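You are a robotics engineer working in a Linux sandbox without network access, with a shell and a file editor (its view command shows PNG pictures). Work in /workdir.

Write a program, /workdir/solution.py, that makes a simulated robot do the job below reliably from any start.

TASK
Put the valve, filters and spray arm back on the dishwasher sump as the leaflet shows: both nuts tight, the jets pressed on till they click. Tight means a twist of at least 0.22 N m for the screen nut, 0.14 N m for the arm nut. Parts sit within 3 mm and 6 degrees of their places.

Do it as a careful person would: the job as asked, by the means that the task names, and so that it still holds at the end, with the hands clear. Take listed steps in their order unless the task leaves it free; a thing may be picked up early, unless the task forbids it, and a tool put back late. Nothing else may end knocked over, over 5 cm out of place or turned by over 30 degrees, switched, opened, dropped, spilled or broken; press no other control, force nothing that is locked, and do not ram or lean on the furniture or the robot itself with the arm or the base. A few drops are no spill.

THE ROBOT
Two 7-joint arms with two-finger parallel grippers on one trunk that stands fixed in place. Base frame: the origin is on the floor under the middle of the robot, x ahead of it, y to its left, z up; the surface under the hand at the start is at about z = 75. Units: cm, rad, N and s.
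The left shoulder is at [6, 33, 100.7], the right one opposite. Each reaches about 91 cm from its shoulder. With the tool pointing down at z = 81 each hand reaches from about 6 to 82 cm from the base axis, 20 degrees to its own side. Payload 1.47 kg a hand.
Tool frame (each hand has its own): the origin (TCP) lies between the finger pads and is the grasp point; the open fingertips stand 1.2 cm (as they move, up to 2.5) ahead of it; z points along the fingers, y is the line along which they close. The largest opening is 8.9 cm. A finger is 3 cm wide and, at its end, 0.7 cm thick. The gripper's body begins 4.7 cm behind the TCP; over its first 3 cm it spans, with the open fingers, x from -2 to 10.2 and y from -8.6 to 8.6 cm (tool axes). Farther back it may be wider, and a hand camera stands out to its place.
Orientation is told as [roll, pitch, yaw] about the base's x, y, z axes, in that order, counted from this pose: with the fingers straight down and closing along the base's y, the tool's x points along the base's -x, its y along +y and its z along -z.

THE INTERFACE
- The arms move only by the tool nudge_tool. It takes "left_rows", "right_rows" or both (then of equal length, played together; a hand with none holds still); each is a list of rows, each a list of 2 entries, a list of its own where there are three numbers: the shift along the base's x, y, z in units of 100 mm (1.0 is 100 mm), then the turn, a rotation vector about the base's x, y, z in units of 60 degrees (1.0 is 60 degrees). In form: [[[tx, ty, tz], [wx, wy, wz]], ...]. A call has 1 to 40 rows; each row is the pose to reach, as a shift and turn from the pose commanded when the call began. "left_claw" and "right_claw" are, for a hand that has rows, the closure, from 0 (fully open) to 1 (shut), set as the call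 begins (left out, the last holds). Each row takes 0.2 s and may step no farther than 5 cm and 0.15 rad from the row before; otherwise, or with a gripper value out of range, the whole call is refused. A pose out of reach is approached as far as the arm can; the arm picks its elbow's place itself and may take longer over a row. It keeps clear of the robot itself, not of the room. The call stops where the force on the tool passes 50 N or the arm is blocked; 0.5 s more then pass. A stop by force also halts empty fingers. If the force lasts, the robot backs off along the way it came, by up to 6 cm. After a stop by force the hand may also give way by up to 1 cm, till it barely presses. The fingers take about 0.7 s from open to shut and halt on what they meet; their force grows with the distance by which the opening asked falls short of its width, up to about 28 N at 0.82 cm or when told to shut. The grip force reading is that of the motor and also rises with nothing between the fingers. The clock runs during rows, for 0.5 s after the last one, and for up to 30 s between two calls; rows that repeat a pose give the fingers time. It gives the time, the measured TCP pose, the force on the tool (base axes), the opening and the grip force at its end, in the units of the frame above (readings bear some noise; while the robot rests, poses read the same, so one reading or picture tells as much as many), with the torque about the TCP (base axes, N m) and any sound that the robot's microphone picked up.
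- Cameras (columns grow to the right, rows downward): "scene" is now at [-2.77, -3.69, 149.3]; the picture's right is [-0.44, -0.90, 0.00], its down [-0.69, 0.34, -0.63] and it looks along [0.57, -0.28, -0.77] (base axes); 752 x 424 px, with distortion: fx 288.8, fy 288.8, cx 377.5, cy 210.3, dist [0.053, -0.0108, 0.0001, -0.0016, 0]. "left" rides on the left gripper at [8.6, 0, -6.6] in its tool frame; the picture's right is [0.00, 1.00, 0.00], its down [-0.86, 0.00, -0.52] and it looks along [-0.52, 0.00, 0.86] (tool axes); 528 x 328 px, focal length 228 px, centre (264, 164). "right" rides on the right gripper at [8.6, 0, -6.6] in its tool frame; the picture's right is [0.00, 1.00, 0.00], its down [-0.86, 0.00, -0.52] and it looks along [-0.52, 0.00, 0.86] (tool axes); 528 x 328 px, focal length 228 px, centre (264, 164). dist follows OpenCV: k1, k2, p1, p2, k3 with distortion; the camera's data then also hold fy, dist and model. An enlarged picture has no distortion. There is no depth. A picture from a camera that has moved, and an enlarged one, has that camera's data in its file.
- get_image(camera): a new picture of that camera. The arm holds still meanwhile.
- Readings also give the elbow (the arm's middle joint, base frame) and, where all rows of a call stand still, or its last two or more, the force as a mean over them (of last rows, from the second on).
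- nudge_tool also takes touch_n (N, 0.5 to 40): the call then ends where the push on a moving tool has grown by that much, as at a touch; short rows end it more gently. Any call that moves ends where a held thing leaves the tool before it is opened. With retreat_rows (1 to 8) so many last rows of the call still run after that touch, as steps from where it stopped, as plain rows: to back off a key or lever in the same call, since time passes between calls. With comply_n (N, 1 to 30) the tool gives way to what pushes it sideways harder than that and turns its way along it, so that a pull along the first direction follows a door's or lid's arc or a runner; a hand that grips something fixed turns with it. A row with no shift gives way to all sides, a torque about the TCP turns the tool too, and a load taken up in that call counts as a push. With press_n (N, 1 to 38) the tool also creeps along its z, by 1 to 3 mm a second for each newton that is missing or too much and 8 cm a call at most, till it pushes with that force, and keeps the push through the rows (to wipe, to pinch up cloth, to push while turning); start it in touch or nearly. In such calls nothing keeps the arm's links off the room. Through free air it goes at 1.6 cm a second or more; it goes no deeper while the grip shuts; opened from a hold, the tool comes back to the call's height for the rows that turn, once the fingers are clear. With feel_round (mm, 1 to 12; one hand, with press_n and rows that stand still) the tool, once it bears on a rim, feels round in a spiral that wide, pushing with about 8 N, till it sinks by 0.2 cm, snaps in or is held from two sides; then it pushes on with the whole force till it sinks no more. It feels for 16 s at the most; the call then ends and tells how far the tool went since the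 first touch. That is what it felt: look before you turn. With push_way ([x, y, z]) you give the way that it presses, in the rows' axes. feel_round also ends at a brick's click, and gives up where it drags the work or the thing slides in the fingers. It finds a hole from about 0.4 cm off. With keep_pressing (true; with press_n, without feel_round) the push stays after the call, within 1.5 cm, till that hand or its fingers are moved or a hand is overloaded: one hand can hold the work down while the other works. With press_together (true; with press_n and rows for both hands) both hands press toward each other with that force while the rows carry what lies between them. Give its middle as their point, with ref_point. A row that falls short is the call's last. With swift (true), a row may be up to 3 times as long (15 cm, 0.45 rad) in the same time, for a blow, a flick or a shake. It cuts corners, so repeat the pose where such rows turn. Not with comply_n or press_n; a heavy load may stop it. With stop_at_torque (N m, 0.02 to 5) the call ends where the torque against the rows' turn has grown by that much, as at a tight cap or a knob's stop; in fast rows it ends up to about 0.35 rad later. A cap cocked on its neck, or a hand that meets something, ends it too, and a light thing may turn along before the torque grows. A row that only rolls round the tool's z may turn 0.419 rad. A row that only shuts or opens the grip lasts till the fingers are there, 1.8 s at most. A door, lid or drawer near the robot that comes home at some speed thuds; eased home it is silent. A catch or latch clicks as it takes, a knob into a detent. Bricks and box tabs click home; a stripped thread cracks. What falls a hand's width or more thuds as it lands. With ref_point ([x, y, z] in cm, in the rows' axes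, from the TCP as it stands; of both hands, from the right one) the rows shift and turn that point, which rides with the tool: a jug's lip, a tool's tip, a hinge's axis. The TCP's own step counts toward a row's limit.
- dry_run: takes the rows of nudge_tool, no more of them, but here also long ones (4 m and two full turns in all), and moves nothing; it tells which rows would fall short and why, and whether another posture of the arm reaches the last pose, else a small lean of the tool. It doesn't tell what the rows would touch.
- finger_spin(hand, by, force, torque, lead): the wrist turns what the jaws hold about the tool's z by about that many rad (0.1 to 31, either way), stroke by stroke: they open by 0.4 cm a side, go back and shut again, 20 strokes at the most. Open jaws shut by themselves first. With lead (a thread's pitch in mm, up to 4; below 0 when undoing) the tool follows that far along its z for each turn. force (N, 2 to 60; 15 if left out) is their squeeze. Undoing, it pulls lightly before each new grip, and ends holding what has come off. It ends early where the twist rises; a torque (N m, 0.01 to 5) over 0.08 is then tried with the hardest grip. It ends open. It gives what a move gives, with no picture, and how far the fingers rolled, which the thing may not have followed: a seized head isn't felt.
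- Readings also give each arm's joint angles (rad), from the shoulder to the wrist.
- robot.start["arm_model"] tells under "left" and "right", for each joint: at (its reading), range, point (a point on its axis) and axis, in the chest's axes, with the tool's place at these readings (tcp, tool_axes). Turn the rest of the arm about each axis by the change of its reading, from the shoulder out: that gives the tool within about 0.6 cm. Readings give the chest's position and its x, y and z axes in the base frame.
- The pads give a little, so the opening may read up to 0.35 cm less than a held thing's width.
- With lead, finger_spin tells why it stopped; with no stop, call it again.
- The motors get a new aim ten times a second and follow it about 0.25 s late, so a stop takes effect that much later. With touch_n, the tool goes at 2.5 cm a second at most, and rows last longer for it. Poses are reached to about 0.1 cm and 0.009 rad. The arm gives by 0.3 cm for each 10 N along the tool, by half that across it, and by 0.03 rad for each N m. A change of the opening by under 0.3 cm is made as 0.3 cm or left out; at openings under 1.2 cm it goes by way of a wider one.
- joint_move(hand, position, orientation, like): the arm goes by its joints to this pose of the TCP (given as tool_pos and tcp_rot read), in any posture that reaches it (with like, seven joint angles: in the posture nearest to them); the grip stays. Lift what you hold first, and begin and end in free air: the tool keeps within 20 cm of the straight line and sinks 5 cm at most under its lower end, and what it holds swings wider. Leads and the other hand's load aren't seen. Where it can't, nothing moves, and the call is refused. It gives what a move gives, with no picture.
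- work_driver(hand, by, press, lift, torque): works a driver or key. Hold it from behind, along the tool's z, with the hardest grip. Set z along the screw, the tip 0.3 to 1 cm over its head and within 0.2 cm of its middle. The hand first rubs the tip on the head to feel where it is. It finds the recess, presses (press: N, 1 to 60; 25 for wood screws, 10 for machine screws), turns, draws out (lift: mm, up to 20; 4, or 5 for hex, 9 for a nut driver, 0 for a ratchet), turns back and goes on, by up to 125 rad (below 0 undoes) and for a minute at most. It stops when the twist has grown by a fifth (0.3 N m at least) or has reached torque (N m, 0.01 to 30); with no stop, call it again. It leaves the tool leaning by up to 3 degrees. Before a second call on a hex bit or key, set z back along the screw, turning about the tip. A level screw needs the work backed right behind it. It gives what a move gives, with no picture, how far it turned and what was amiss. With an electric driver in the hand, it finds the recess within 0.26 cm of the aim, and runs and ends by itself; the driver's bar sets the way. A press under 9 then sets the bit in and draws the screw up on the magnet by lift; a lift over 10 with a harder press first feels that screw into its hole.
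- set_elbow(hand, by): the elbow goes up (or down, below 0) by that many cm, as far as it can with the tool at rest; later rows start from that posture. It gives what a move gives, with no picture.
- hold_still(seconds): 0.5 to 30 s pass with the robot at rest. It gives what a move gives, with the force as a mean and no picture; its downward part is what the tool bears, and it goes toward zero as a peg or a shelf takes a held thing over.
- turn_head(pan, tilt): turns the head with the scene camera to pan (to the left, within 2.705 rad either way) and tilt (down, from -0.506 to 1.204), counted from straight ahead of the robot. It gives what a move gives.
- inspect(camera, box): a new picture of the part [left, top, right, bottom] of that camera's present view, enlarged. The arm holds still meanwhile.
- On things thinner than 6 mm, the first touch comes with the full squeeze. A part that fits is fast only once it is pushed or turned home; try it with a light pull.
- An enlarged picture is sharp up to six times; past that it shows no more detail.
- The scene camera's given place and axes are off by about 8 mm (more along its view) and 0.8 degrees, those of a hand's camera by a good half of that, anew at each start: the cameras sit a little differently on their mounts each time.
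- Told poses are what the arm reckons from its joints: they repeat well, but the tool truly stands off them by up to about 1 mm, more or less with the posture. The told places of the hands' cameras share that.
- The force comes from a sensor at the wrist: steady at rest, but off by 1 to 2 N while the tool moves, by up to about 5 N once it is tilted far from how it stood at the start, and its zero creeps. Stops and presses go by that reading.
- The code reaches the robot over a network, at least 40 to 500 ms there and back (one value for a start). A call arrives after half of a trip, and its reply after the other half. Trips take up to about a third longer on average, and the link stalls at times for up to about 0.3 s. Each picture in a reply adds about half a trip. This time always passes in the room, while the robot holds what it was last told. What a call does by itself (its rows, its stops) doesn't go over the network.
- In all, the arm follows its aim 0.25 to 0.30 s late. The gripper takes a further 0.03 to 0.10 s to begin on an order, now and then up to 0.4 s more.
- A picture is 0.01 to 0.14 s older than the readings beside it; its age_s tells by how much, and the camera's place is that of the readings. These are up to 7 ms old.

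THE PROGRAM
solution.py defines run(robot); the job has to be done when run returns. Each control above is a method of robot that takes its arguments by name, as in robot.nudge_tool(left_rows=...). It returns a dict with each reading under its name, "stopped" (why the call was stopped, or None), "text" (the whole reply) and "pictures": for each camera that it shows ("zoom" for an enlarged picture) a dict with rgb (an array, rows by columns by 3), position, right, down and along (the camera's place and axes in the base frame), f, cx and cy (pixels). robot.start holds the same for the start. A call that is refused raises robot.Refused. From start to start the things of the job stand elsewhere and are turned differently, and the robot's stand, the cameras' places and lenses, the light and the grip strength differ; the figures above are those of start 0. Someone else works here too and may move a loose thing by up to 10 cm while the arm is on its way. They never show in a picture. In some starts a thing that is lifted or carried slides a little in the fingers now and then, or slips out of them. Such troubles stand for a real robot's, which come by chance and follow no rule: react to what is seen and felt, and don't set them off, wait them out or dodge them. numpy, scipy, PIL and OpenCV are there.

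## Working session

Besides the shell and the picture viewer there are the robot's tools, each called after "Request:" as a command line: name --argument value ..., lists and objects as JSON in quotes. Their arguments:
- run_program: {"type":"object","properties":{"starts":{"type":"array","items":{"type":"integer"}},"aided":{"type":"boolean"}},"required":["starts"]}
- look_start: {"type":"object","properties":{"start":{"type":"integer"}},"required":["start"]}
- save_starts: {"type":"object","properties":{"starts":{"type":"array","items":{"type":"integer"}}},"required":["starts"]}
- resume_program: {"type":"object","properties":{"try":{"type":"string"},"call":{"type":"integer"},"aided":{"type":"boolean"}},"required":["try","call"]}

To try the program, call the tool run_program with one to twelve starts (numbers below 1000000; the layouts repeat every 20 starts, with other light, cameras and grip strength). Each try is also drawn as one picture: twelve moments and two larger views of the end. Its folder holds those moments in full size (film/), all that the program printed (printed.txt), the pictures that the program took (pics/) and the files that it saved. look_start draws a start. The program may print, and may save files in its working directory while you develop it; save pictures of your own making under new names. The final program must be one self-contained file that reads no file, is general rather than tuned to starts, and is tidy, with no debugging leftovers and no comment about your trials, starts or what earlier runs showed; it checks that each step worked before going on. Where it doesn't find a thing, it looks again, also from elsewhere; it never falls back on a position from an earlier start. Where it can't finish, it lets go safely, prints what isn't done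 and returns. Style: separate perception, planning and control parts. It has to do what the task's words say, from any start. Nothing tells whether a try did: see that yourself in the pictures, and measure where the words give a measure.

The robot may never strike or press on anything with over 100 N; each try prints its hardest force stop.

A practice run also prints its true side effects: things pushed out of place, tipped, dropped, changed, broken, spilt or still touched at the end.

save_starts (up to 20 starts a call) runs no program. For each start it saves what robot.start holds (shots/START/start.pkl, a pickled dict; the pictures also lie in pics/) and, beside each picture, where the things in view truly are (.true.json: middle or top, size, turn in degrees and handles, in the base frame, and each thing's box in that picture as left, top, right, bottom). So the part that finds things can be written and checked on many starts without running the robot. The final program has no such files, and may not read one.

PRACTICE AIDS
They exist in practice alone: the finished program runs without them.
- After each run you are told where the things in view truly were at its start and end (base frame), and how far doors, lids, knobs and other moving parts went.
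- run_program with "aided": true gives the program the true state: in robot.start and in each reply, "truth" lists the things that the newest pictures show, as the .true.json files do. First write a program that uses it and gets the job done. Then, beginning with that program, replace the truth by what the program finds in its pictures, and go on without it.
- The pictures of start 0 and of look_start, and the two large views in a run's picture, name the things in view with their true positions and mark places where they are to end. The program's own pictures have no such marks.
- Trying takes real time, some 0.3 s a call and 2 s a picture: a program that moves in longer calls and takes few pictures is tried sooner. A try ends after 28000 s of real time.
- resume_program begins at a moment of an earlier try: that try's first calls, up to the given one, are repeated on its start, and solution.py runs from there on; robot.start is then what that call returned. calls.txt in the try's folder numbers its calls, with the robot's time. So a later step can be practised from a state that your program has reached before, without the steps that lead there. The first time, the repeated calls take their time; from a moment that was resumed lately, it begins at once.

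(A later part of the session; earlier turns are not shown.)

```bash
cd /workdir; cat src/*job*.py
```

```text
# ======================================================================================
# The job
# ======================================================================================

@dataclass(frozen=True)
class Step:
    """A part, the thing that guides it, and the spot on that thing where it goes.

    mouth and seat are heights over the table: of the guide's top, and of the part's underside when it is home.
    The part goes in with at most the push (N) and is let go `early` cm above its seat; a nut then gets the twist (N m).
    """
    name: str
    shape: Shape
    guide: Shape
    spot: tuple
    mouth: float
    seat: float
    early: float = 0.0
    push: float = 7.0
    twist: float = 0.0

    @property
    def rest_height(self):
        """Where the underside is after letting go: a nut stays on top of its thread."""
        return TABLE + self.seat + (self.early if self.twist else 0)


STEPS = [Step("valve", VALVE, SUMP, VALVE_HOLE, DECK, 3.6, early=1.55),
         Step("screen", SCREEN, SUMP, POST, POST_TOP, DECK, early=1.0, push=3.0),
         Step("screen nut", SCREEN_NUT, SUMP, POST, POST_TOP, 6.47, early=0.6, twist=0.3),
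         Step("fine filter", FINE_FILTER, SCREEN, WELL, 6.45, 1.65, early=1.1),
         Step("coarse filter", COARSE_FILTER, FINE_FILTER, POST, 7.25, 2.25, early=0.2),
         Step("lower ring", RING, SUMP, POST, POST_TOP, 8.27, early=0.1, push=4.0),
         Step("spray arm", SPRAY_ARM, SUMP, POST, POST_TOP, 9.07, early=0.05),
         Step("upper ring", RING, SUMP, POST, POST_TOP, 10.7, early=0.1, push=4.0),
         Step("arm nut", ARM_NUT, SUMP, POST, POST_TOP, 11.7, early=0.6, twist=0.19),
         Step("first jet", JET, SPRAY_ARM, (-PEG, 0.0), 11.37, 10.7, push=18.0),
         Step("second jet", JET, SPRAY_ARM, (PEG, 0.0), 11.37, 10.7, push=18.0)]
SEARCH_ORDER = [SCREEN, SPRAY_ARM, COARSE_FILTER, SCREEN_NUT, FINE_FILTER, RING, RING, VALVE, JET, JET, ARM_NUT]


def vantages(*rows):
    return [tool_pose(position, yaw * DEG, lean * DEG) for position, yaw, lean in rows]


SURVEYS = [vantages(((56, -32, 116), 270, 0), ((38, -44, 110), 180, 15), ((38, -18, 110), 180, 15),
                    ((58, -32, 110), 180, 20), ((78, -28, 106), 180, 35)),
           vantages(((76, -12, 104), 180, 30), ((54, -12, 106), 180, 15), ((30, -26, 106), 180, 15),
                    ((32, -56, 108), 180, 15), ((50, -40, 108), 180, 10), ((72, -38, 108), 180, 25))]
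AROUND_SUMP = vantages(((-2, 0, 22), 180, 25), ((-2, 0, 21), 290, 0), ((-2, 0, 29), 180, 0),
                       ((-2, 0, 21), 70, 0), ((-2, 0, 18), 180, 0))
OVER_SUMP = tool_pose((0, 0, 21), np.pi, 10 * DEG)
HOVER = 4.5
AIM_OFFSETS = [(0, 0), (0, 0), (0.17, 0), (-0.17, 0), (0, 0.17), (0, -0.17), (0.3, 0), (-0.3, 0)]
# A jet goes onto its peg a little askew, or it would knock the loose spray arm aside: (toward the hub, up) in cm.
JET_ENTRY = [(0.22, 0.2), (0.22, 0), (0.22, -0.2), (0.19, -0.4), (0.14, -0.6), (-0.1, -0.8)] + [(-0.12, -1.0)] * 3
TRIES = 8


class Setback(Exception):
    """Something didn't go as planned, and the step has to be tried again."""


class Job:
    """Takes the steps one by one and checks each.

    held is the part in the hand and grip its pose in the tool frame; lost tells where a missing part last was.
    """

    def __init__(self, robot):
        self.robot, self.hand, self.scene = robot, Hand(robot), Scene()
        self.planner = Planner(self.hand.arm, self.scene)
        self.held = self.grip = self.grasp = self.gauge = None
        self.seated, self.lost = {}, {}

    @property
    def sump(self):
        return self.scene.one(SUMP)

    # ---- moving ----

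    def travel(self, goal, opening=None):
        hand = self.hand
        for _ in range(3):
            hand.aim = hand.pose
            corners = self.planner.route(hand.pose, goal, max(opening or 0, hand.opening), self.held, self.grip)
            arrived = hand.through(corners, opening=opening)
            self.check_hold()
            if arrived:
                return
            hand.swing(shifted(goal, max(0.0, FREE_AIR - goal[2, 3]) * UP))
            self.check_hold()
        raise Setback("the hand didn't get there")

    def check_hold(self):
        """Keeps the scene up with the held part, and notes if it has left the fingers."""
        if self.held is not None:
            self.scene.move(self.held, self.hand.pose @ self.grip)
            if self.hand.opening < 0.5 * self.grasp.width:
                part, self.held = self.held, None
                self.lose(part)
                raise Setback(f"the {part.shape.name} slipped out of the fingers")

    def reach_around(self, grasp):
        """Go down till the open fingers stand on both sides of a part."""
        hand = self.hand
        hand.settle(shifted(grasp.tool, (hand.pose[2, 3] - grasp.tool[2, 3]) * way_out(grasp.tool)))
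        if hand.sink(grasp.tool[2, 3], way=way_out(grasp.tool)) > 0.3:
            raise Setback("something is in the way of the fingers")

    def close_on(self, grasp):
        self.hand.set_opening(0)
        if abs(self.hand.opening - grasp.width) > 0.35:
            raise Setback("the fingers didn't get hold")

    def centre_on(self, grasp):
        """Grip a nut on the post with the tool's axis right on the post's, feeling from two sides; gives that pose."""
        hand, tool = self.hand, grasp.tool
        for turn in -np.pi / 2, np.pi / 2:
            tool = turned(tool, UP * turn, tool[:3, 3])
            hand.through([shifted(tool, (hand.aim[2, 3] - tool[2, 3]) * UP)], opening=grasp.opening)
            self.reach_around(replace(grasp, tool=tool))
            self.close_on(grasp)
            hand.yield_sideways()
            tool = pose(hand.aim[:3, 3], tool[:3, :3])
            if turn < 0:
                hand.set_opening(grasp.opening)
        return pose((*tool[:2, 3], grasp.tool[2, 3]), grasp.tool[:3, :3])

    def release(self, grasp, rise=LOOK_HEIGHT):
        self.held = None
        self.hand.set_opening(grasp.opening)
        self.hand.shift(rise * way_out(self.hand.aim), step=1.0)

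    def let_go(self):
        """Put back or leave whatever is between the fingers, and take the hand up."""
        if self.held is not None:
            self.set_down(self.grasp.tool)
        elif self.hand.shut:
            self.hand.set_opening(self.hand.opening + 1.2)
        self.hand.rise_to(FREE_AIR, step=1.5)

    # ---- looking ----

    def observe(self, thing, play, margin=1.0, **frame):
        """The thing as a close picture from here shows it, within that play of where it should be."""
        view = self.hand.look(apply(thing.pose, thing.shape.edges[:, :3]), margin)
        return recognise(thing, [view], play, self.scene.besides(thing), **frame)

    def survey(self, poses):
        views = []
        for goal in poses:
            if self.planner.reaches(goal):
                self.travel(goal, FULL_OPENING)
                views.append(self.hand.look())
        return views

    def prepare(self):
        """Find the leaflet and the sump, calibrate the camera on the sump, then find the parts."""
        park_left_arm(self.robot)
        self.hand.rise_to(SURVEYS[0][0][2, 3])
        self.hand.swing(SURVEYS[0][0])
        views = []
        for poses in SURVEYS:
            views += self.survey(poses)
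            for shape in LEAFLET, SUMP:
                if not self.scene.one(shape) and (found := search(shape, views, self.scene.things)):
                    self.scene.add(found)
            if self.sump:
                self.calibrate_camera(views)
                return self.take_stock(views)
        raise Setback("the sump isn't to be seen")

    def take_stock(self, views):
        """Strike off the loose parts that the views show to be gone, and look for all that are missing but not lost."""
        for part in self.scene.on_their_own():
            others = self.scene.besides(part)
            view = best_views(part, views, others)[0]
            in_sight = view.clear_share(part, others) > 0.7
            if in_sight and recognise(part, [view], [0.4, 0.4, 0, 0, 0, 0], others).quality < SEEN:
                self.scene.remove(part)
        for index, shape in enumerate(SEARCH_ORDER):
            if shape not in self.lost and self.scene.count(shape) < SEARCH_ORDER[:index + 1].count(shape):
                if found := search(shape, views, self.scene.things):
                    self.scene.add(found)

    def follow_sump(self, views):
        """See whether the sump still stands where it did; if not, find it again, with all that is on it."""
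        sump, play = self.sump, [0.6, 0.6, 0, 0, 0, 0.04]
        if fit(sump, views[:1], play, self.scene.besides(sump)).quality < SEEN:
            if found := search(SUMP, views, self.scene.besides(sump, *self.scene.carriers)):
                self.scene.move(sump, level(*found.place[:2], sump.place[2], yaw_of(found.pose)))
        self.travel(sump.pose @ OVER_SUMP)
        found = fit(sump, [self.hand.look(apply(sump.pose, SUMP.edges[:, :3]))], play, self.scene.besides(sump))
        change = length(found.place - sump.place) + 10 * length(turn_between(sump.pose, found.pose))
        if found.quality > CLEAR and change > 0.2:
            self.scene.move(sump, found.pose)

    def recover(self):
        """After a setback: empty the hand, and look at everything anew."""
        self.let_go()
        if self.sump:
            views = self.survey(SURVEYS[0])
            self.follow_sump(views)
            self.take_stock(views)

    def calibrate_camera(self, earlier_views):
        """Learn from pictures of the sump from several sides how the camera sits, and correct the views by it."""
        views, marks = [], apply(self.sump.pose, [(*WELL, DECK), (*POST, POST_TOP), (*VALVE_HOLE, DECK)])
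        for goal in AROUND_SUMP:
            self.travel(self.sump.pose @ goal)
            views.append(self.hand.look(marks, 3))
        for play in [1.5, 1.5, 0.8, 0, 0, 0.05], [0.2, 0.2, 0.2, 0.01, 0.01, 0.01]:
            sightings = [(view, fit(self.sump, [view], play)) for view in views]
            self.hand.mount, self.sump.pose = calibrate(sightings, self.hand.told_mount)
            for view in views + earlier_views:
                view.camera = view.tool @ self.hand.mount
        if min(sump.quality for _, sump in sightings) < SEEN:
            self.hand.mount = self.hand.told_mount
            self.scene.remove(self.sump)
            raise Setback("the pictures of the sump don't agree")

    def lose(self, part):
        self.lost[part.shape] = part.middle
        self.scene.remove(part)

    def locate(self, shape):
        """A loose part of that shape. One that is lost is looked for: first where it last was, then everywhere."""
        if shape not in self.lost and (part := self.scene.loose(shape)):
            return part
        rounds = [(poses, WORK_AREA) for poses in SURVEYS]
        if shape in self.lost:
            rounds.insert(0, (self.planner.overlooks(self.lost[shape]), square(self.lost[shape], 16)))
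        floors = self.scene.floors()
        for poses, area in rounds:
            for guess in search_dropped(shape, self.survey(poses), self.scene.things, area, floors):
                if part := self.examine(guess, floors):
                    self.scene.add(part)
                    self.lost.pop(shape, None)
                    return part
        raise Setback(f"no {shape.name} is to be seen")

    def examine(self, guess, floors):
        """The part near the guess, lying the way that explains the most of close pictures; or None."""
        others = self.scene.things
        for goal in islice(self.planner.lookouts(guess), 2):
            self.travel(goal, FULL_OPENING)
            views = [self.hand.look(apply(guess.pose, guess.shape.edges[:, :3]), 2.5)]
            rivals = list(search_dropped(guess.shape, views, others, square(guess.middle, 4), floors))
            found = max(rivals, default=None, key=lambda part: evidence(part, views, others))
            if found and found.shape in FLAT_PARTS and tilt_of(found.pose) > 0.01:
                views += self.look_at_ends(found)
                found = settle_flat(rivals, views, others)
            if found and found.quality > CLEAR:
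                return found
        return None

    def look_at_ends(self, part):
        views = []
        for x in np.percentile(part.shape.edges[:, 0], (5, 95)):
            spot = apply(part.pose, (x, 0, 0.5))
            for goal in islice(self.planner.lookouts(part, spot), 1):
                self.travel(goal)
                views.append(self.hand.look(spot, 6))
        return views

    def measure_grip(self, view, at_rest=False):
        """Learn from the view how the part sits in the fingers; gives how far it has slid or swung.

        One picture tells the distance of a small part poorly. That is gauged while the part still rests where it was
        gripped, and later a slide is taken to be straight down or up unless the picture clearly says otherwise.
        """
        part, tool = self.held, view.tool
        axes = level(0, 0, 0, tool_angles(tool)[2])[:3, :3]
        pads = apply(tool, (0, 0, fingertip(self.hand.opening) - 0.5))
        period = part.shape.period_at(part.pose)
        turn = period / 2 if period < 1 else 0.1 if at_rest else 0.03

        def refit(start, play=(0.4, 0.15, 0.4, 0, 0.04, turn)):
            return recognise(start, [view], play, self.scene.besides(part), axes=axes, pivot=pads)

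        found = refit(part)
        for play in () if at_rest else ((0.3, 0, 1.5, 0, 0, turn), (0.2, 0, 0.3, 0, 0.6, 0)):
            rival = refit(part, play)
            if parting(rival, found) > 0.3 and (rival := refit(rival)).quality > found.quality + 0.02:
                found = rival
        if found.quality < SEEN:
            raise Setback(f"the {part.shape.name} isn't to be made out between the fingers")
        if part.shape.radius < 4:
            sight = (found.middle - view.eye) / length(found.middle - view.eye)
            drift = apply(found.pose @ inverse(part.pose), pads) - pads
            if at_rest:
                farther = -drift[2] / sight[2]
                self.gauge = np.clip(farther, -0.12, 0.12)
            else:
                upright = -(drift @ axes[:, 0]) / (sight @ axes[:, 0])
                farther = upright if abs(upright - self.gauge) < 0.3 else self.gauge
            found.pose = shifted(found.pose, farther * sight)
        slide = parting(found, part)
        self.grip = inverse(tool) @ found.pose
        self.scene.move(part, found.pose)
        return slide

    # ---- the stages of a step ----

    def choose_seat(self, step, part, tool, opening):
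        """Where to let go of the part when the hand holds it as it would at that tool pose; or None."""
        grip = inverse(tool) @ part.pose
        x, y, _ = apply(self.scene.one(step.guide).pose, (*step.spot, 0))
        yaws = yaw_of(self.sump.pose) + (np.array([0, np.pi]) if step.shape.period == np.pi else ALL_ROUND)
        handy = 1.5 * np.pi if step.shape is JET else np.pi
        yaws = sorted(yaws, key=lambda yaw: abs(wrap(tool_angles(level(0, 0, 0, yaw) @ inverse(grip))[2] - handy)))
        heights = TABLE + step.seat + step.early + np.array([0] if step.shape is JET else [0, 0.15, 0.3])
        seats = (level(x, y, height, yaw) for yaw in yaws for height in heights)
        return self.planner.placing(part, grip, opening, seats, step.mouth + HOVER - step.seat)

    def fetch(self, step):
        """Pick up the step's part in a grip that will let the hand put it in its place."""
        part = self.locate_upright(step.shape)
        if part.shape in (SPRAY_ARM, JET) and not next(self.planner.grasps(part, leans=[0.0]), None):
            if part.shape is SPRAY_ARM and part.middle[2] < TABLE + 2:
                self.drag_aside(part)
            elif plan := self.planner.moving_aside(part, END_HOLDS if part.shape is SPRAY_ARM else None):
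                self.carry(part, *plan)
            part = self.locate_upright(step.shape)
        for grasp in self.planner.grasps(part):
            if not part.shape.period:
                part.pose = level(*part.place, tool_angles(grasp.tool)[2])
            if self.choose_seat(step, part, grasp.tool, grasp.opening) is not None:
                return self.pick(part, grasp)
        self.lose(part)
        raise Setback(f"the hand has no room to grip the {step.shape.name}")

    def drag_aside(self, part):
        """Drag a long part over the table to where the fingers fit around its middle."""
        if plan := self.planner.making_room(part):
            grasp, shift = plan
            self.pick(part, grasp)
            self.hand.shift(shift, step=0.4, touch_n=8.0)
            self.check_hold()
            self.release(grasp)

    def carry(self, part, grasp, seat):
        self.pick(part, grasp)
        self.set_down(seat @ inverse(self.grip))

    def locate_upright(self, shape):
        """A loose part of that shape; one that has fallen over is turned and set down again till it stands."""
        for _ in range(TRIES):
            part = self.locate(shape)
            if shape is SCREEN or tilt_of(part.pose) < STEEP:
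                return part
            if not (plan := self.planner.laying_flat(part) if shape is SPRAY_ARM else self.planner.righting(part)):
                self.lose(part)
                break
            self.carry(part, *plan)
        raise Setback(f"the {shape.name} can't be stood up")

    def set_down(self, tool):
        """Lower the held part till it stands, with the tool near that pose, and let go."""
        self.travel(shifted(tool, 2 * UP))
        self.hand.sink(tool[2, 3] - 0.5, step=0.15, touch=3.0)
        self.check_hold()
        self.lose(self.held)
        self.release(self.grasp)

    def pick(self, part, grasp):
        """Grip the part, after a look at it from above and another with the fingers around it."""
        self.travel(shifted(grasp.tool, LOOK_HEIGHT * way_out(grasp.tool)), grasp.opening)
        period = part.shape.period_at(part.pose)
        found = self.observe(part, [1, 1, 0, 0, 0, min(period / 2, 0.26)], margin=1.5)
        if found.quality > SEEN:
            change = found.pose @ inverse(part.pose) if period > 1 else pose(found.place - part.place)
            grasp = replace(grasp, tool=change @ grasp.tool)
            self.scene.move(part, found.pose)
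            self.reach_around(grasp)
            found = self.observe(part, [0.3, 0.3, 0.15, 0, 0, 0])
        if found.quality < SEEN:
            self.lose(part)
            raise Setback(f"the {part.shape.name} isn't where it was")
        self.close_on(grasp)
        self.held, self.grasp, self.grip = part, grasp, inverse(self.hand.pose) @ part.pose
        self.measure_grip(self.hand.look(apply(part.pose, part.shape.edges[:, :3]), 1.5), at_rest=True)

    def sight(self, step, seat):
        """Measure the held part and its guide in one picture. Gives the seat as seen there, and the part's slide."""
        part, guide = self.held, self.scene.one(step.guide)
        mouth = np.r_[seat[:2, 3], TABLE + step.mouth]
        view = self.hand.look(np.vstack([apply(part.pose, part.shape.edges[:, :3]), mouth, mouth + (2, 0, 0)]), 1.2)
        slide = self.measure_grip(view)
        swing = 0.1 if guide.shape is SPRAY_ARM else 0
        others = self.scene.besides(guide)
        seen = fit(guide, [view], [0.25, 0.25, 0, 0, 0, swing], others, pivot=guide.place)
        if seen.quality < SEEN / 2 and len(view.visible_edges(guide, others)) > 100:
            raise Setback(f"the {guide.shape.name} isn't where it was")
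        if seen.quality > CLEAR:
            seat = level(*apply(seen.pose, (*step.spot, 0))[:2], seat[2, 3], yaw_of(seat))
        return seat, slide

    def hover(self, step, gap):
        """Hold the part level that far over the guide's mouth; gives the seat as seen from there."""
        for _ in range(3):
            seat = self.choose_seat(step, self.held, self.hand.pose, self.grasp.opening)
            if seat is None:
                break
            self.travel(level(*seat[:2, 3], TABLE + step.mouth + gap, yaw_of(seat)) @ inverse(self.grip))
            seat, slide = self.sight(step, seat)
            if slide < 0.3:
                return seat
        raise Setback(f"the {step.name} sits badly in the fingers")

    def put_in(self, step):
        """Lower the held part onto its post or into its hole, let go, and see that it is there."""
        hand, part = self.hand, self.held
        seat, start = self.hover(step, HOVER), TABLE + step.mouth + 0.6
        for offset in AIM_OFFSETS:
            goal = shifted(seat, (*offset, 0)) @ inverse(self.grip)
            hand.settle(shifted(goal, (start - seat[2, 3]) * UP))
            entered = hand.insert(goal[2, 3], step.push)
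            self.check_hold()
            if entered:
                self.release(self.grasp)
                return self.confirm(step, part, level(*seat[:2, 3], step.rest_height, yaw_of(part.pose)))
            hand.shift((hand.pose[2, 3] + 0.8 - hand.aim[2, 3]) * UP, step=0.3)
            self.check_hold()
            seat, slide = self.sight(step, seat)
            start = part.place[2]
            if slide > 0.3:
                seat, start = self.hover(step, HOVER), TABLE + step.mouth + 0.6
        raise Setback(f"the {step.name} doesn't go in")

    def confirm(self, step, part, expected):
        """See that the part sits as expected, and note it as seated.

        The height of the screen and of the spray arm shows only roughly; the nut that follows each checks it closely.
        """
        self.scene.move(part, expected)
        play = [0.1, 0.1, step.early + 0.6, 0, 0, min(part.shape.period / 2, 0.26)]
        found = self.observe(part, play, pivot=part.place)
        if found.quality < SEEN:
            self.lose(part)
            raise Setback(f"the {step.name} isn't on its seat")
        if found.place[2] - expected[2, 3] > (0.55 if part.shape in FLAT_PARTS else 0.3):
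            self.scene.move(part, found.pose)
            raise Setback(f"the {step.name} sits too high")
        self.scene.move(part, level(*expected[:3, 3], yaw_of(found.pose)))
        self.seated[step], self.scene.carriers[part] = part, self.scene.one(step.guide)

    def check_seat(self, step):
        """See whether the step's part, lost near its seat, has dropped onto it."""
        guide = self.scene.one(step.guide)
        spot = apply(guide.pose, (*step.spot, 0))[:2]
        if step.shape is JET or step.shape not in self.lost or length(self.lost[step.shape][:2] - spot) > 5:
            return
        part = Thing(step.shape, level(*spot, step.rest_height, yaw_of(guide.pose)))
        self.travel(next(self.planner.lookouts(part), self.sump.pose @ OVER_SUMP))
        found = self.observe(part, [0.1, 0.1, 0.2, 0, 0, part.shape.period / 2], pivot=part.place)
        if found.quality > CLEAR:
            self.scene.add(part)
            del self.lost[step.shape]
            self.confirm(step, part, level(*part.place, yaw_of(found.pose)))

    def measure_turn(self, part, play):
        """Learn from a picture how a part on the post is turned against the sump; false if it doesn't show."""
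        view = self.hand.look(apply(self.sump.pose, SUMP.edges[:, :3]))
        sump = fit(self.sump, [view], [0.2, 0.2, 0, 0, 0, 0.01], self.scene.besides(self.sump))
        found = fit(part, [view], [0.2, 0.2, 0, 0, 0, play], self.scene.besides(part), pivot=part.place)
        if min(found.quality, sump.quality) < SEEN:
            return False
        self.scene.move(part, level(*part.place, yaw_of(self.sump.pose) + yaw_of(found.pose) - yaw_of(sump.pose)))
        return True

    def turn_by(self, part, turn):
        start, shares = self.hand.aim, np.linspace(0, 1, 2 + int(abs(turn) / 0.06))[1:]
        self.hand.through([turned(start, UP * share * turn, part.place) for share in shares])
        self.scene.move(part, turned(part.pose, UP * turn_between(start, self.hand.pose)[2], part.place))

    def turn_to(self, part, angle, tolerance):
        """Turn a part on the post till it lies at that angle to the sump.

        The view from above decides. The view from the grip steers the last degrees, less what it has misjudged so far.
        """
        def left():
            return wrap(yaw_of(self.sump.pose) + angle - yaw_of(part.pose))

        misjudged, judged = [], None
        for _ in range(TRIES):
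            self.travel(self.sump.pose @ OVER_SUMP)
            if not self.measure_turn(part, 0.2) and not self.measure_turn(part, part.shape.period / 2):
                raise Setback(f"the {part.shape.name} isn't to be seen on the post")
            if abs(left()) < tolerance:
                return
            if judged is not None and abs(left() - judged) < 0.03:
                misjudged.append(left() - judged)
            lead, judged = sum(misjudged) / (len(misjudged) + 0.3), None
            plan = self.planner.turning(part, left())
            if plan is None:
                break
            grasp, turn = plan
            self.travel(shifted(grasp.tool, 3 * UP), grasp.opening)
            self.reach_around(grasp)
            self.close_on(grasp)
            if abs(turn) > 0.1:
                self.turn_by(part, turn)
            for _ in range(5 if abs(left()) < 0.1 else 0):
                if not self.measure_turn(part, 0.04):
                    break
                judged = left()
                if abs(judged + lead) < tolerance / 2:
                    break
                self.turn_by(part, judged + lead)
                judged = -lead
            self.release(grasp, 3.0)
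        raise Setback(f"the {part.shape.name} doesn't line up with the sump")

    def tighten(self, step):
        """Grip the nut squarely on the post and screw it down till the twist is reached."""
        hand, nut, hold = self.hand, self.seated[step], SPIN_HOLDS[step.shape]
        self.scene.move(nut, level(*nut.place[:2], TABLE + step.seat, yaw_of(nut.pose)))
        grasp = Grasp(pad_pose(hold, nut, np.pi, 0.0), hold.width, hold.width + 1.6)
        self.travel(shifted(grasp.tool, 4 * UP), grasp.opening)
        centred = self.centre_on(grasp)
        for _ in range(TRIES):
            tight = hand.screw(2 * np.pi, step.twist)
            hand.unwind(centred, grasp.opening)
            if tight:
                break
        hand.rise_to(centred[2, 3] + LOOK_HEIGHT, step=1.0)
        found = self.observe(nut, [0.1, 0.1, 0.8, 0, 0, nut.shape.period / 2])
        self.scene.move(nut, level(*nut.place, yaw_of(found.pose)))
        if not tight or found.quality < SEEN or found.place[2] - nut.place[2] > 0.25:
            raise Setback(f"the {step.name} isn't screwed home")

    def press_on(self, step):
        """Slip the held jet onto its peg and press till it snaps."""
        hand, jet, arm = self.hand, self.held, self.scene.one(SPRAY_ARM)
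        for _ in range(4):
            seat = self.hover(step, 1.6)
            inward = (arm.place - seat[:3, 3]) * (1, 1, 0) / PEG
            on_peg = shifted(seat, (step.mouth - step.seat) * UP) @ inverse(self.grip)
            path = [shifted(on_peg, along * inward + up * UP) for along, up in JET_ENTRY]
            hand.settle(path[0])
            hand.follow(path[1:])
            self.check_hold()
            entered = on_peg[2, 3] - hand.pose[2, 3] > 0.78
            if entered and hand.press(step.push):
                hand.shift((hand.pose[2, 3] + 0.85 - hand.aim[2, 3]) * UP, step=0.2)
                self.release(self.grasp)
                return self.confirm(step, jet, seat)
            hand.shift((on_peg[2, 3] + 1.6 - hand.aim[2, 3]) * UP, step=0.3)
            if entered:
                break
        raise Setback(f"the {step.name} doesn't snap on")

    def take(self, step):
        self.check_seat(step)
        if step not in self.seated:
            if step.shape is JET:
                self.locate_upright(JET)   # it may lie on the spray arm, which is about to be turned
                self.turn_to(self.scene.one(SPRAY_ARM), 0 if step.spot[0] < 0 else np.pi, 3 * DEG)
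            self.fetch(step)
            if step.shape is JET:
                self.press_on(step)
            else:
                self.put_in(step)
        part = self.seated[step]
        if step.shape is SCREEN:
            self.turn_to(part, 0, 0.4 * DEG)
        if step.shape is SPRAY_ARM:
            along_sump = yaw_of(self.sump.pose)
            part.pose = level(*part.place, along_sump + wrap(yaw_of(part.pose) - along_sump, np.pi))
        if step.twist:
            self.tighten(step)

    def finish(self):
        self.turn_to(self.scene.one(SPRAY_ARM), np.pi, 3 * DEG)

    def persist(self, name, action, *arguments):
        """Do the action, again after each setback; true once it has worked."""
        for attempt in range(TRIES):
            try:
                if attempt:
                    self.recover()
                action(*arguments)
                return True
            except Exception as setback:   # a refused call or a failed fit must not leave the hand shut on a part
                print(f"{name}: {setback}")
        return False


def run(robot):
    job = Job(robot)
    tasks = [("survey", job.prepare), *((step.name, job.take, step) for step in STEPS), ("last check", job.finish)]
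    while tasks and job.persist(*tasks[0]):
        tasks.pop(0)
    job.persist("letting go", job.let_go)
    job.hand.rise_to(TABLE + 32)
    print("Not done: " + ", ".join(task[0] for task in tasks) if tasks else "Done.")
```

```bash
cd /workdir; cat src/35_plan.py; for s in 5 6 8 2 1; do echo == $s; grep -v '^  ' runs/056_start$s/printed.txt | tail -15 | cut -c1-200; done
```

```text
@dataclass(frozen=True)
class Hold:
    """A way to hold a part: its width between the pads, and the heights of the fingertips and of the wall's top.

    The pads meet the part at x along it. yaw turns the closing line from the part's y; None means any way round.
    With a roll about the part's x, the hand comes from that side and the heights count from the part's x axis.
    """
    width: float
    tips: float
    top: float
    x: float = 0.0
    yaw: float = None
    roll: float = 0.0

    def frame(self, part):
        return part.pose @ pose(turn=(self.roll, 0, 0))


HOLDS = {VALVE: [Hold(2.0, 1.2, 2.4)],
         SCREEN: [Hold(4.3, 0.5, 1.85, TAB, 0.0), Hold(1.2, 0.5, 1.85, TAB, np.pi / 2)],
         SCREEN_NUT: [Hold(4.95, 0.4, 1.8)],
         FINE_FILTER: [Hold(5.8, 3.9, 5.6)],
         COARSE_FILTER: [Hold(0.76, 4.95, 5.97, 0.0, 0.0)],
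         RING: [Hold(3.6, 0.15, 0.8)],
         SPRAY_ARM: [Hold(5.2, 0.55, 1.55, 0.0, 0.0)],
         ARM_NUT: [Hold(3.95, 0.3, 1.5)],
         JET: [Hold(2.0, 0.3, 0.9)]}
SPIN_HOLDS = {SCREEN_NUT: Hold(4.95, 0.9, 1.8), ARM_NUT: Hold(3.95, 0.3, 1.5)}
END_HOLDS = [hold for x in (-PEG, PEG)
             for hold in (Hold(3.35, 0.5, 1.55, x, 0.0), Hold(0.9, 1.75, 2.3, x, np.pi / 2))]
EDGE_HOLDS = [[Hold(width, top - depth, top, side * x, 0.0, roll * DEG) for side in (-1, 1) for roll in (-90, 90)]
              for x, width, top, depth in ((1, ARM_TOP, 2.45, 1.4), (5, ARM_TOP, 2.15, 1.4), (10, ARM_TOP, 1.75, 1.5),
                                           (PEG, PEG_TOP, 1.55, 2.1))]
ALL_ROUND = np.arange(24) * 15 * DEG
HANDY_YAWS = np.array([180, 135, 225, 90, 270, 45, 315, 0]) * DEG
LEANS = np.r_[0, 8, -8, 15, -15, -22, 20:60:2.5] * DEG
# The leans at which a fallen part is picked up and set down, either way round. The last pair only lays it more handily.
RIGHTING_LEANS = [(-34, 64), (-30, 60), (-22, 60), (-30, 48), (-12, 60), (-22, 48), (0, 60), (-8, 48), (0, 48), (0, 1)]


@dataclass
class Grasp:
    """Where the tool goes, how wide the part is there, and how far the fingers open around it."""
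    tool: np.ndarray
    width: float
    opening: float


def pad_pose(hold, part, yaw, lean):
    """The tool pose that lays the pads on the part with their lowest corner at the hold's height."""
    tool = tool_pose((0, 0, 0), yaw - yaw_of(part.pose), lean)
    x, z = np.meshgrid(np.linspace(-1.6, 1.6, 17), fingertip(hold.width) - np.linspace(0, 3, 16))
    pad = apply(tool, np.column_stack([x.ravel(), 0 * x.ravel(), z.ravel()]))
    lowest = pad[:, 2].min()
    touch = pad[pad[:, 2] < lowest + hold.top - hold.tips].mean(0)
    spot = np.array([hold.x, np.sin(hold.roll) * hold.width / 2, hold.tips])
    return hold.frame(part) @ shifted(tool, spot - (*touch[:2], lowest))


def pad_spot(width, leans, heights):
    """Where on the pads to hold a point of a part that is picked up at one lean and set down at another.

    heights are the point's over the ground each time. Gives the spot in the tool frame, and the fall left at the end.
    """
    x, depth = np.meshgrid(np.linspace(-1.4, 1.4, 29), np.linspace(0.2, 1.2, 11))
    before, after = (height - depth * np.cos(lean) - 1.6 * abs(np.sin(lean)) - x * np.sin(lean)
                     for lean, height in zip(leans, heights))
    falls = np.where(before > 0.15, np.maximum(0.15 - after, 0), np.inf)
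    best = (np.min([depth, 1.6 - abs(x), before, after], axis=0) - falls).argmax()
    return np.array([x.flat[best], 0, fingertip(width) - depth.flat[best]]), falls.flat[best]


class Planner:
    """Chooses grasps, set-down poses and routes among the things of a scene."""

    def __init__(self, arm, scene):
        self.arm, self.scene = arm, scene

    def gaps(self, points, skip=(), table=True):
        """How far each point is from the nearest thing; anything over 3 cm counts as 3."""
        gaps = np.minimum(points[:, 2] - TABLE, 3.0) if table else np.full(len(points), 3.0)
        for thing in self.scene.things:
            if thing not in skip:
                local = apply(inverse(thing.pose), points)
                near = np.hypot(local[:, 0], local[:, 1]) < thing.shape.radius + 3
                near &= local[:, 2] < thing.shape.height + 3
                if near.any():
                    gaps[near] = np.minimum(gaps[near], thing.shape.distance(local[near]))
        return gaps

    def room(self, tool, opening, skip=(), table=True):
        """The hand's gap to the things, as a share of what it needs: a hair at the fingertips, more farther back."""
        points = hand_surface(round(opening, 1))
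        needed = np.clip(0.08 + 0.08 * (fingertip(opening) - points[:, 2]), 0.08, 1.0)
        points = apply(tool, points)
        return min((self.gaps(points + rise * way_out(tool), skip, table) / needed).min() for rise in (0, 2, 4))

    def blindness(self, part, tool):
        """How much of the part other things hide from the camera on its way down to that tool pose: from 0 to 1."""
        core, others = apply(part.pose, part.shape.core), self.scene.besides(part)
        return max(hidden(core, apply(tool, LENS) + rise * UP, others).mean() for rise in (0, LOOK_HEIGHT))

    def reaches(self, tool, rise=0.0):
        return all(self.arm.posture(shifted(tool, height * UP)) is not None for height in {0.0, rise})

    def opening_for(self, tool, width):
        """How far the fingers can open around something that wide at that tool pose; None if they have no room."""
        return next((width + play for play in (1.6, 0.9) if self.room(tool, width + play) > 1), None)

    def grasps(self, part, leans=LEANS, holds=None):
        """The grasps from above that the hand has room, sight and reach for, the best first."""
        holds = [hold for hold in holds or HOLDS[part.shape] if tilt_of(hold.frame(part)) < STEEP]
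        for lean in leans:
            options = []
            for hold in holds:
                for yaw in ALL_ROUND if hold.yaw is None else yaw_of(part.pose) + hold.yaw + np.array([0, np.pi]):
                    tool = pad_pose(hold, part, yaw, lean)
                    opening = self.opening_for(tool, hold.width)
                    if opening and (blindness := self.blindness(part, tool)) < 0.85:
                        room = min(self.room(tool, opening, [part], table=False), 3 * (opening - hold.width))
                        cost = abs(wrap(yaw - np.pi)) - 1.5 * room + 20 * max(0, blindness - 0.4)
                        options.append((cost, Grasp(tool, hold.width, opening)))
            for _, grasp in sorted(options, key=lambda option: option[0]):
                if self.reaches(grasp.tool, LOOK_HEIGHT):
                    yield grasp

    def placing(self, part, grip, opening, seats, rise):
        """The first of the seats where the hand, holding the part like that, has room and reach; or None."""
        for seat in seats:
            tool = seat @ inverse(grip)
            if self.room(tool, opening, [part]) > 1 and self.reaches(tool, rise):
                return seat
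        return None

    def turning(self, part, angle):
        """A grasp that turns a part about its origin, and how much of the angle it can do; or None."""
        for share in (1, 1 / 2, 1 / 4):
            for grasp in self.grasps(part, leans=[0.0]):
                sweep = [turned(grasp.tool, UP * turn, part.place) for turn in np.linspace(0, share * angle, 7)]
                unbroken = abs(np.diff([self.arm.unwound_angles(tool)[2] for tool in sweep])).max() < np.pi
                free = (self.room(tool, grasp.opening, [part]) > 1 and self.reaches(tool) for tool in sweep)
                if unbroken and all(free):
                    return grasp, share * angle
        return None

    def making_room(self, part):
        """For a spray arm too near to something: a grasp of one end, and a shift that frees its hub; or None."""
        place, outline = part.pose, apply(part.pose, part.shape.edges[:, :3])
        shifts = [reach * way * place[:3, axis] for axis, reaches in ((1, np.arange(1.0, 4.1, 0.5)), (0, (4, 8, 12)))
                  for reach in reaches for way in (-1, 1)]
        for grasp in self.grasps(part, holds=END_HOLDS):
            for shift in shifts:
                ways = np.linspace(0.25, 1, 4)[:, None] * shift
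                if self.gaps(np.vstack([outline + way for way in ways]), [part], table=False).min() < 0.5:
                    continue
                part.pose = shifted(place, shift * (1 - 0.5 / length(shift)))
                freed = next(self.grasps(part, leans=[0.0]), None) is not None
                part.pose = place
                if freed and all(self.room(shifted(grasp.tool, way), grasp.opening, [part]) > 1 for way in ways):
                    return grasp, shift
        return None

    def righting(self, part):
        """For a fallen part: a grasp across its axis, and a pose to let it go in, turned toward upright; or None."""
        width, tilt = 2 * part.shape.radius, tilt_of(part.pose)
        share, most_fall = (0.65, 0.2) if tilt < 2 else (0.35, 1.5)
        point = share * HOLDS[part.shape][0].top * UP
        toward_top, spots = np.arctan2(part.pose[1, 2], part.pose[0, 2]), self.free_places(part, [0.0])[:, :3, 3]
        for first, last in DEG * np.array([leans[::way] for leans in RIGHTING_LEANS for way in (1, -1)]):
            for yaw in HANDY_YAWS if tilt > 3 else [toward_top + np.pi * (last > first)]:
                tool = tool_pose((0, 0, 0), yaw, first)
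                lying, landed = (part.shape.resting((tool_pose((0, 0, 0), 0, lean) @ inverse(tool) @ part.pose)[:3, :3])
                                 for lean in (first, last))
                on_pads, fall = pad_spot(width, (first, last), (apply(lying, point)[2], apply(landed, point)[2]))
                tool = shifted(tool, apply(part.pose, point) - apply(tool, on_pads))
                opening = self.opening_for(tool, width)
                if fall < most_fall and opening and self.reaches(tool, LOOK_HEIGHT):
                    seats = (level(*spot, turn * DEG) @ landed
                             for turn in range(90, 271, 45) for spot in spots + fall * UP)
                    seat = self.placing(part, inverse(tool) @ part.pose, opening, seats, LOOK_HEIGHT)
                    if seat is not None:
                        return Grasp(tool, width, opening), seat
                    break
        return None

    def moving_aside(self, part, holds=None, roll=0.0):
        """A grasp, and a pose with room all round to let the part go in, rolled by that angle about its lower edge."""
        tipped = turned(np.eye(4), (roll, 0, 0), (0, -np.sign(roll) * HUB, 0))
        seats = self.free_places(part, yaw_of(part.pose) + (ALL_ROUND[::2] if part.shape is SPRAY_ARM else np.zeros(1)))
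        for grasp in self.grasps(part, holds=holds):
            grip = inverse(grasp.tool) @ part.pose
            if (seat := self.placing(part, grip, grasp.opening, seats[:30] @ tipped, LOOK_HEIGHT)) is not None:
                return grasp, seat
        return None

    def laying_flat(self, part):
        """For a spray arm on its edge: a grasp, and a pose to let it go in from which it sinks flat; or None."""
        rolls = np.sign(part.pose[2, 1]) * np.array([45, 58]) * DEG
        return next(filter(None, (self.moving_aside(part, holds, roll) for holds in EDGE_HOLDS for roll in rolls)), None)

    def free_places(self, part, yaws):
        """Level poses on the table in easy reach that have room for the part, the roomiest and nearest first."""
        spots = grid((32, 72, -50, -10), 3.0, TABLE).reshape(-1, 3)
        places = np.array([level(*spot, yaw) for yaw in yaws for spot in spots[self.scene.on_table(spots)]])
        rim = part.shape.edges[::5, :3] * (1, 1, 0) + 0.5 * UP
        gaps = self.gaps(np.vstack([apply(place, rim) for place in places]), [part], table=False)
        gaps = gaps.reshape(len(places), -1).min(1)
        order = np.argsort(np.linalg.norm(places[:, :3, 3] - part.place, axis=1) - 30 * gaps, kind="stable")
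        return places[order[gaps[order] > 1]]

    def overlooks(self, place):
        """Two tool poses from which the camera looks down on the surroundings of that place."""
        poses = []
        for side in -5, 5:
            options = [tool_pose((place[0] - back, place[1] + side, TABLE + 24), np.pi, lean * DEG)
                       for back, lean in ((0, 15), (8, 35), (18, 50))]
            poses += islice((tool for tool in options if self.room(tool, FULL_OPENING) > 1 and self.reaches(tool)), 1)
        return poses

    def lookouts(self, part, spot=None):
        """Tool poses that give the camera a close and clear view of the part, or a closer one of that spot on it."""
        spot, distance = (part.middle, 10 + part.shape.radius / 2) if spot is None else (spot, 12)
        for yaw in HANDY_YAWS:
            for lean in np.array([10, 30, 50]) * DEG:
                tool = tool_pose(spot, yaw, lean) @ pose((0, 0, -distance))
                if self.room(tool, FULL_OPENING) > 2 and self.blindness(part, tool) < 0.5 and self.reaches(tool):
                    yield tool
                    break

    def route(self, start, goal, opening, part=None, grip=None):
        """Corner poses of a way from start to goal: straight as seen from above, and as low as the things allow."""
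        points = hand_surface(round(opening, 1))
        if part is not None:
            outline = part.shape.edges[::3, :3]
            points = np.vstack([points, apply(grip, outline), apply(grip, outline * (1, 1, 0))])
        ends = np.array([[*tool[:3, 3], *self.arm.unwound_angles(tool)] for tool in (start, goal)])
        count = 2 + int(length(ends[1, :3] - ends[0, :3]) / 2.5 + abs(ends[1, 3:] - ends[0, 3:]).max() / 0.15)
        poses = [tool_at(values[:3], values[3:]) for values in np.linspace(*ends, count)]
        heights = []
        for tool in poses:
            surface = apply(tool, points)
            rise = max(0.0, TRAVEL_FLOOR - surface[:, 2].min())
            while (gap := self.gaps(surface + rise * UP, [part]).min()) < TRAVEL_GAP:
                rise += TRAVEL_GAP + 0.3 - gap
            heights.append(tool[2, 3] + rise)
        heights = np.minimum(np.maximum.accumulate(heights), np.maximum.accumulate(heights[::-1])[::-1])
        heights = np.maximum(heights, np.maximum(np.r_[heights[1:], 0], np.r_[0, heights[:-1]]))
        return [shifted(tool, (height - tool[2, 3]) * UP) for tool, height in zip(poses, heights)] + [goal]
== 5
the spray arm isn't where it was
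the hand has no room to grip the spray arm
test drop
test drop
== 6
test drop
the hand has no room to grip the spray arm
the spray arm isn't where it was
test drop
== 8
screen taken
test drop
the hand has no room to grip the spray arm
the hand has no room to grip the spray arm
== 2
test drop
test drop
the hand has no room to grip the screen
the hand has no room to grip the screen
== 1
test drop
test drop
the hand has no room to grip the screen
the hand has no room to grip the screen
```

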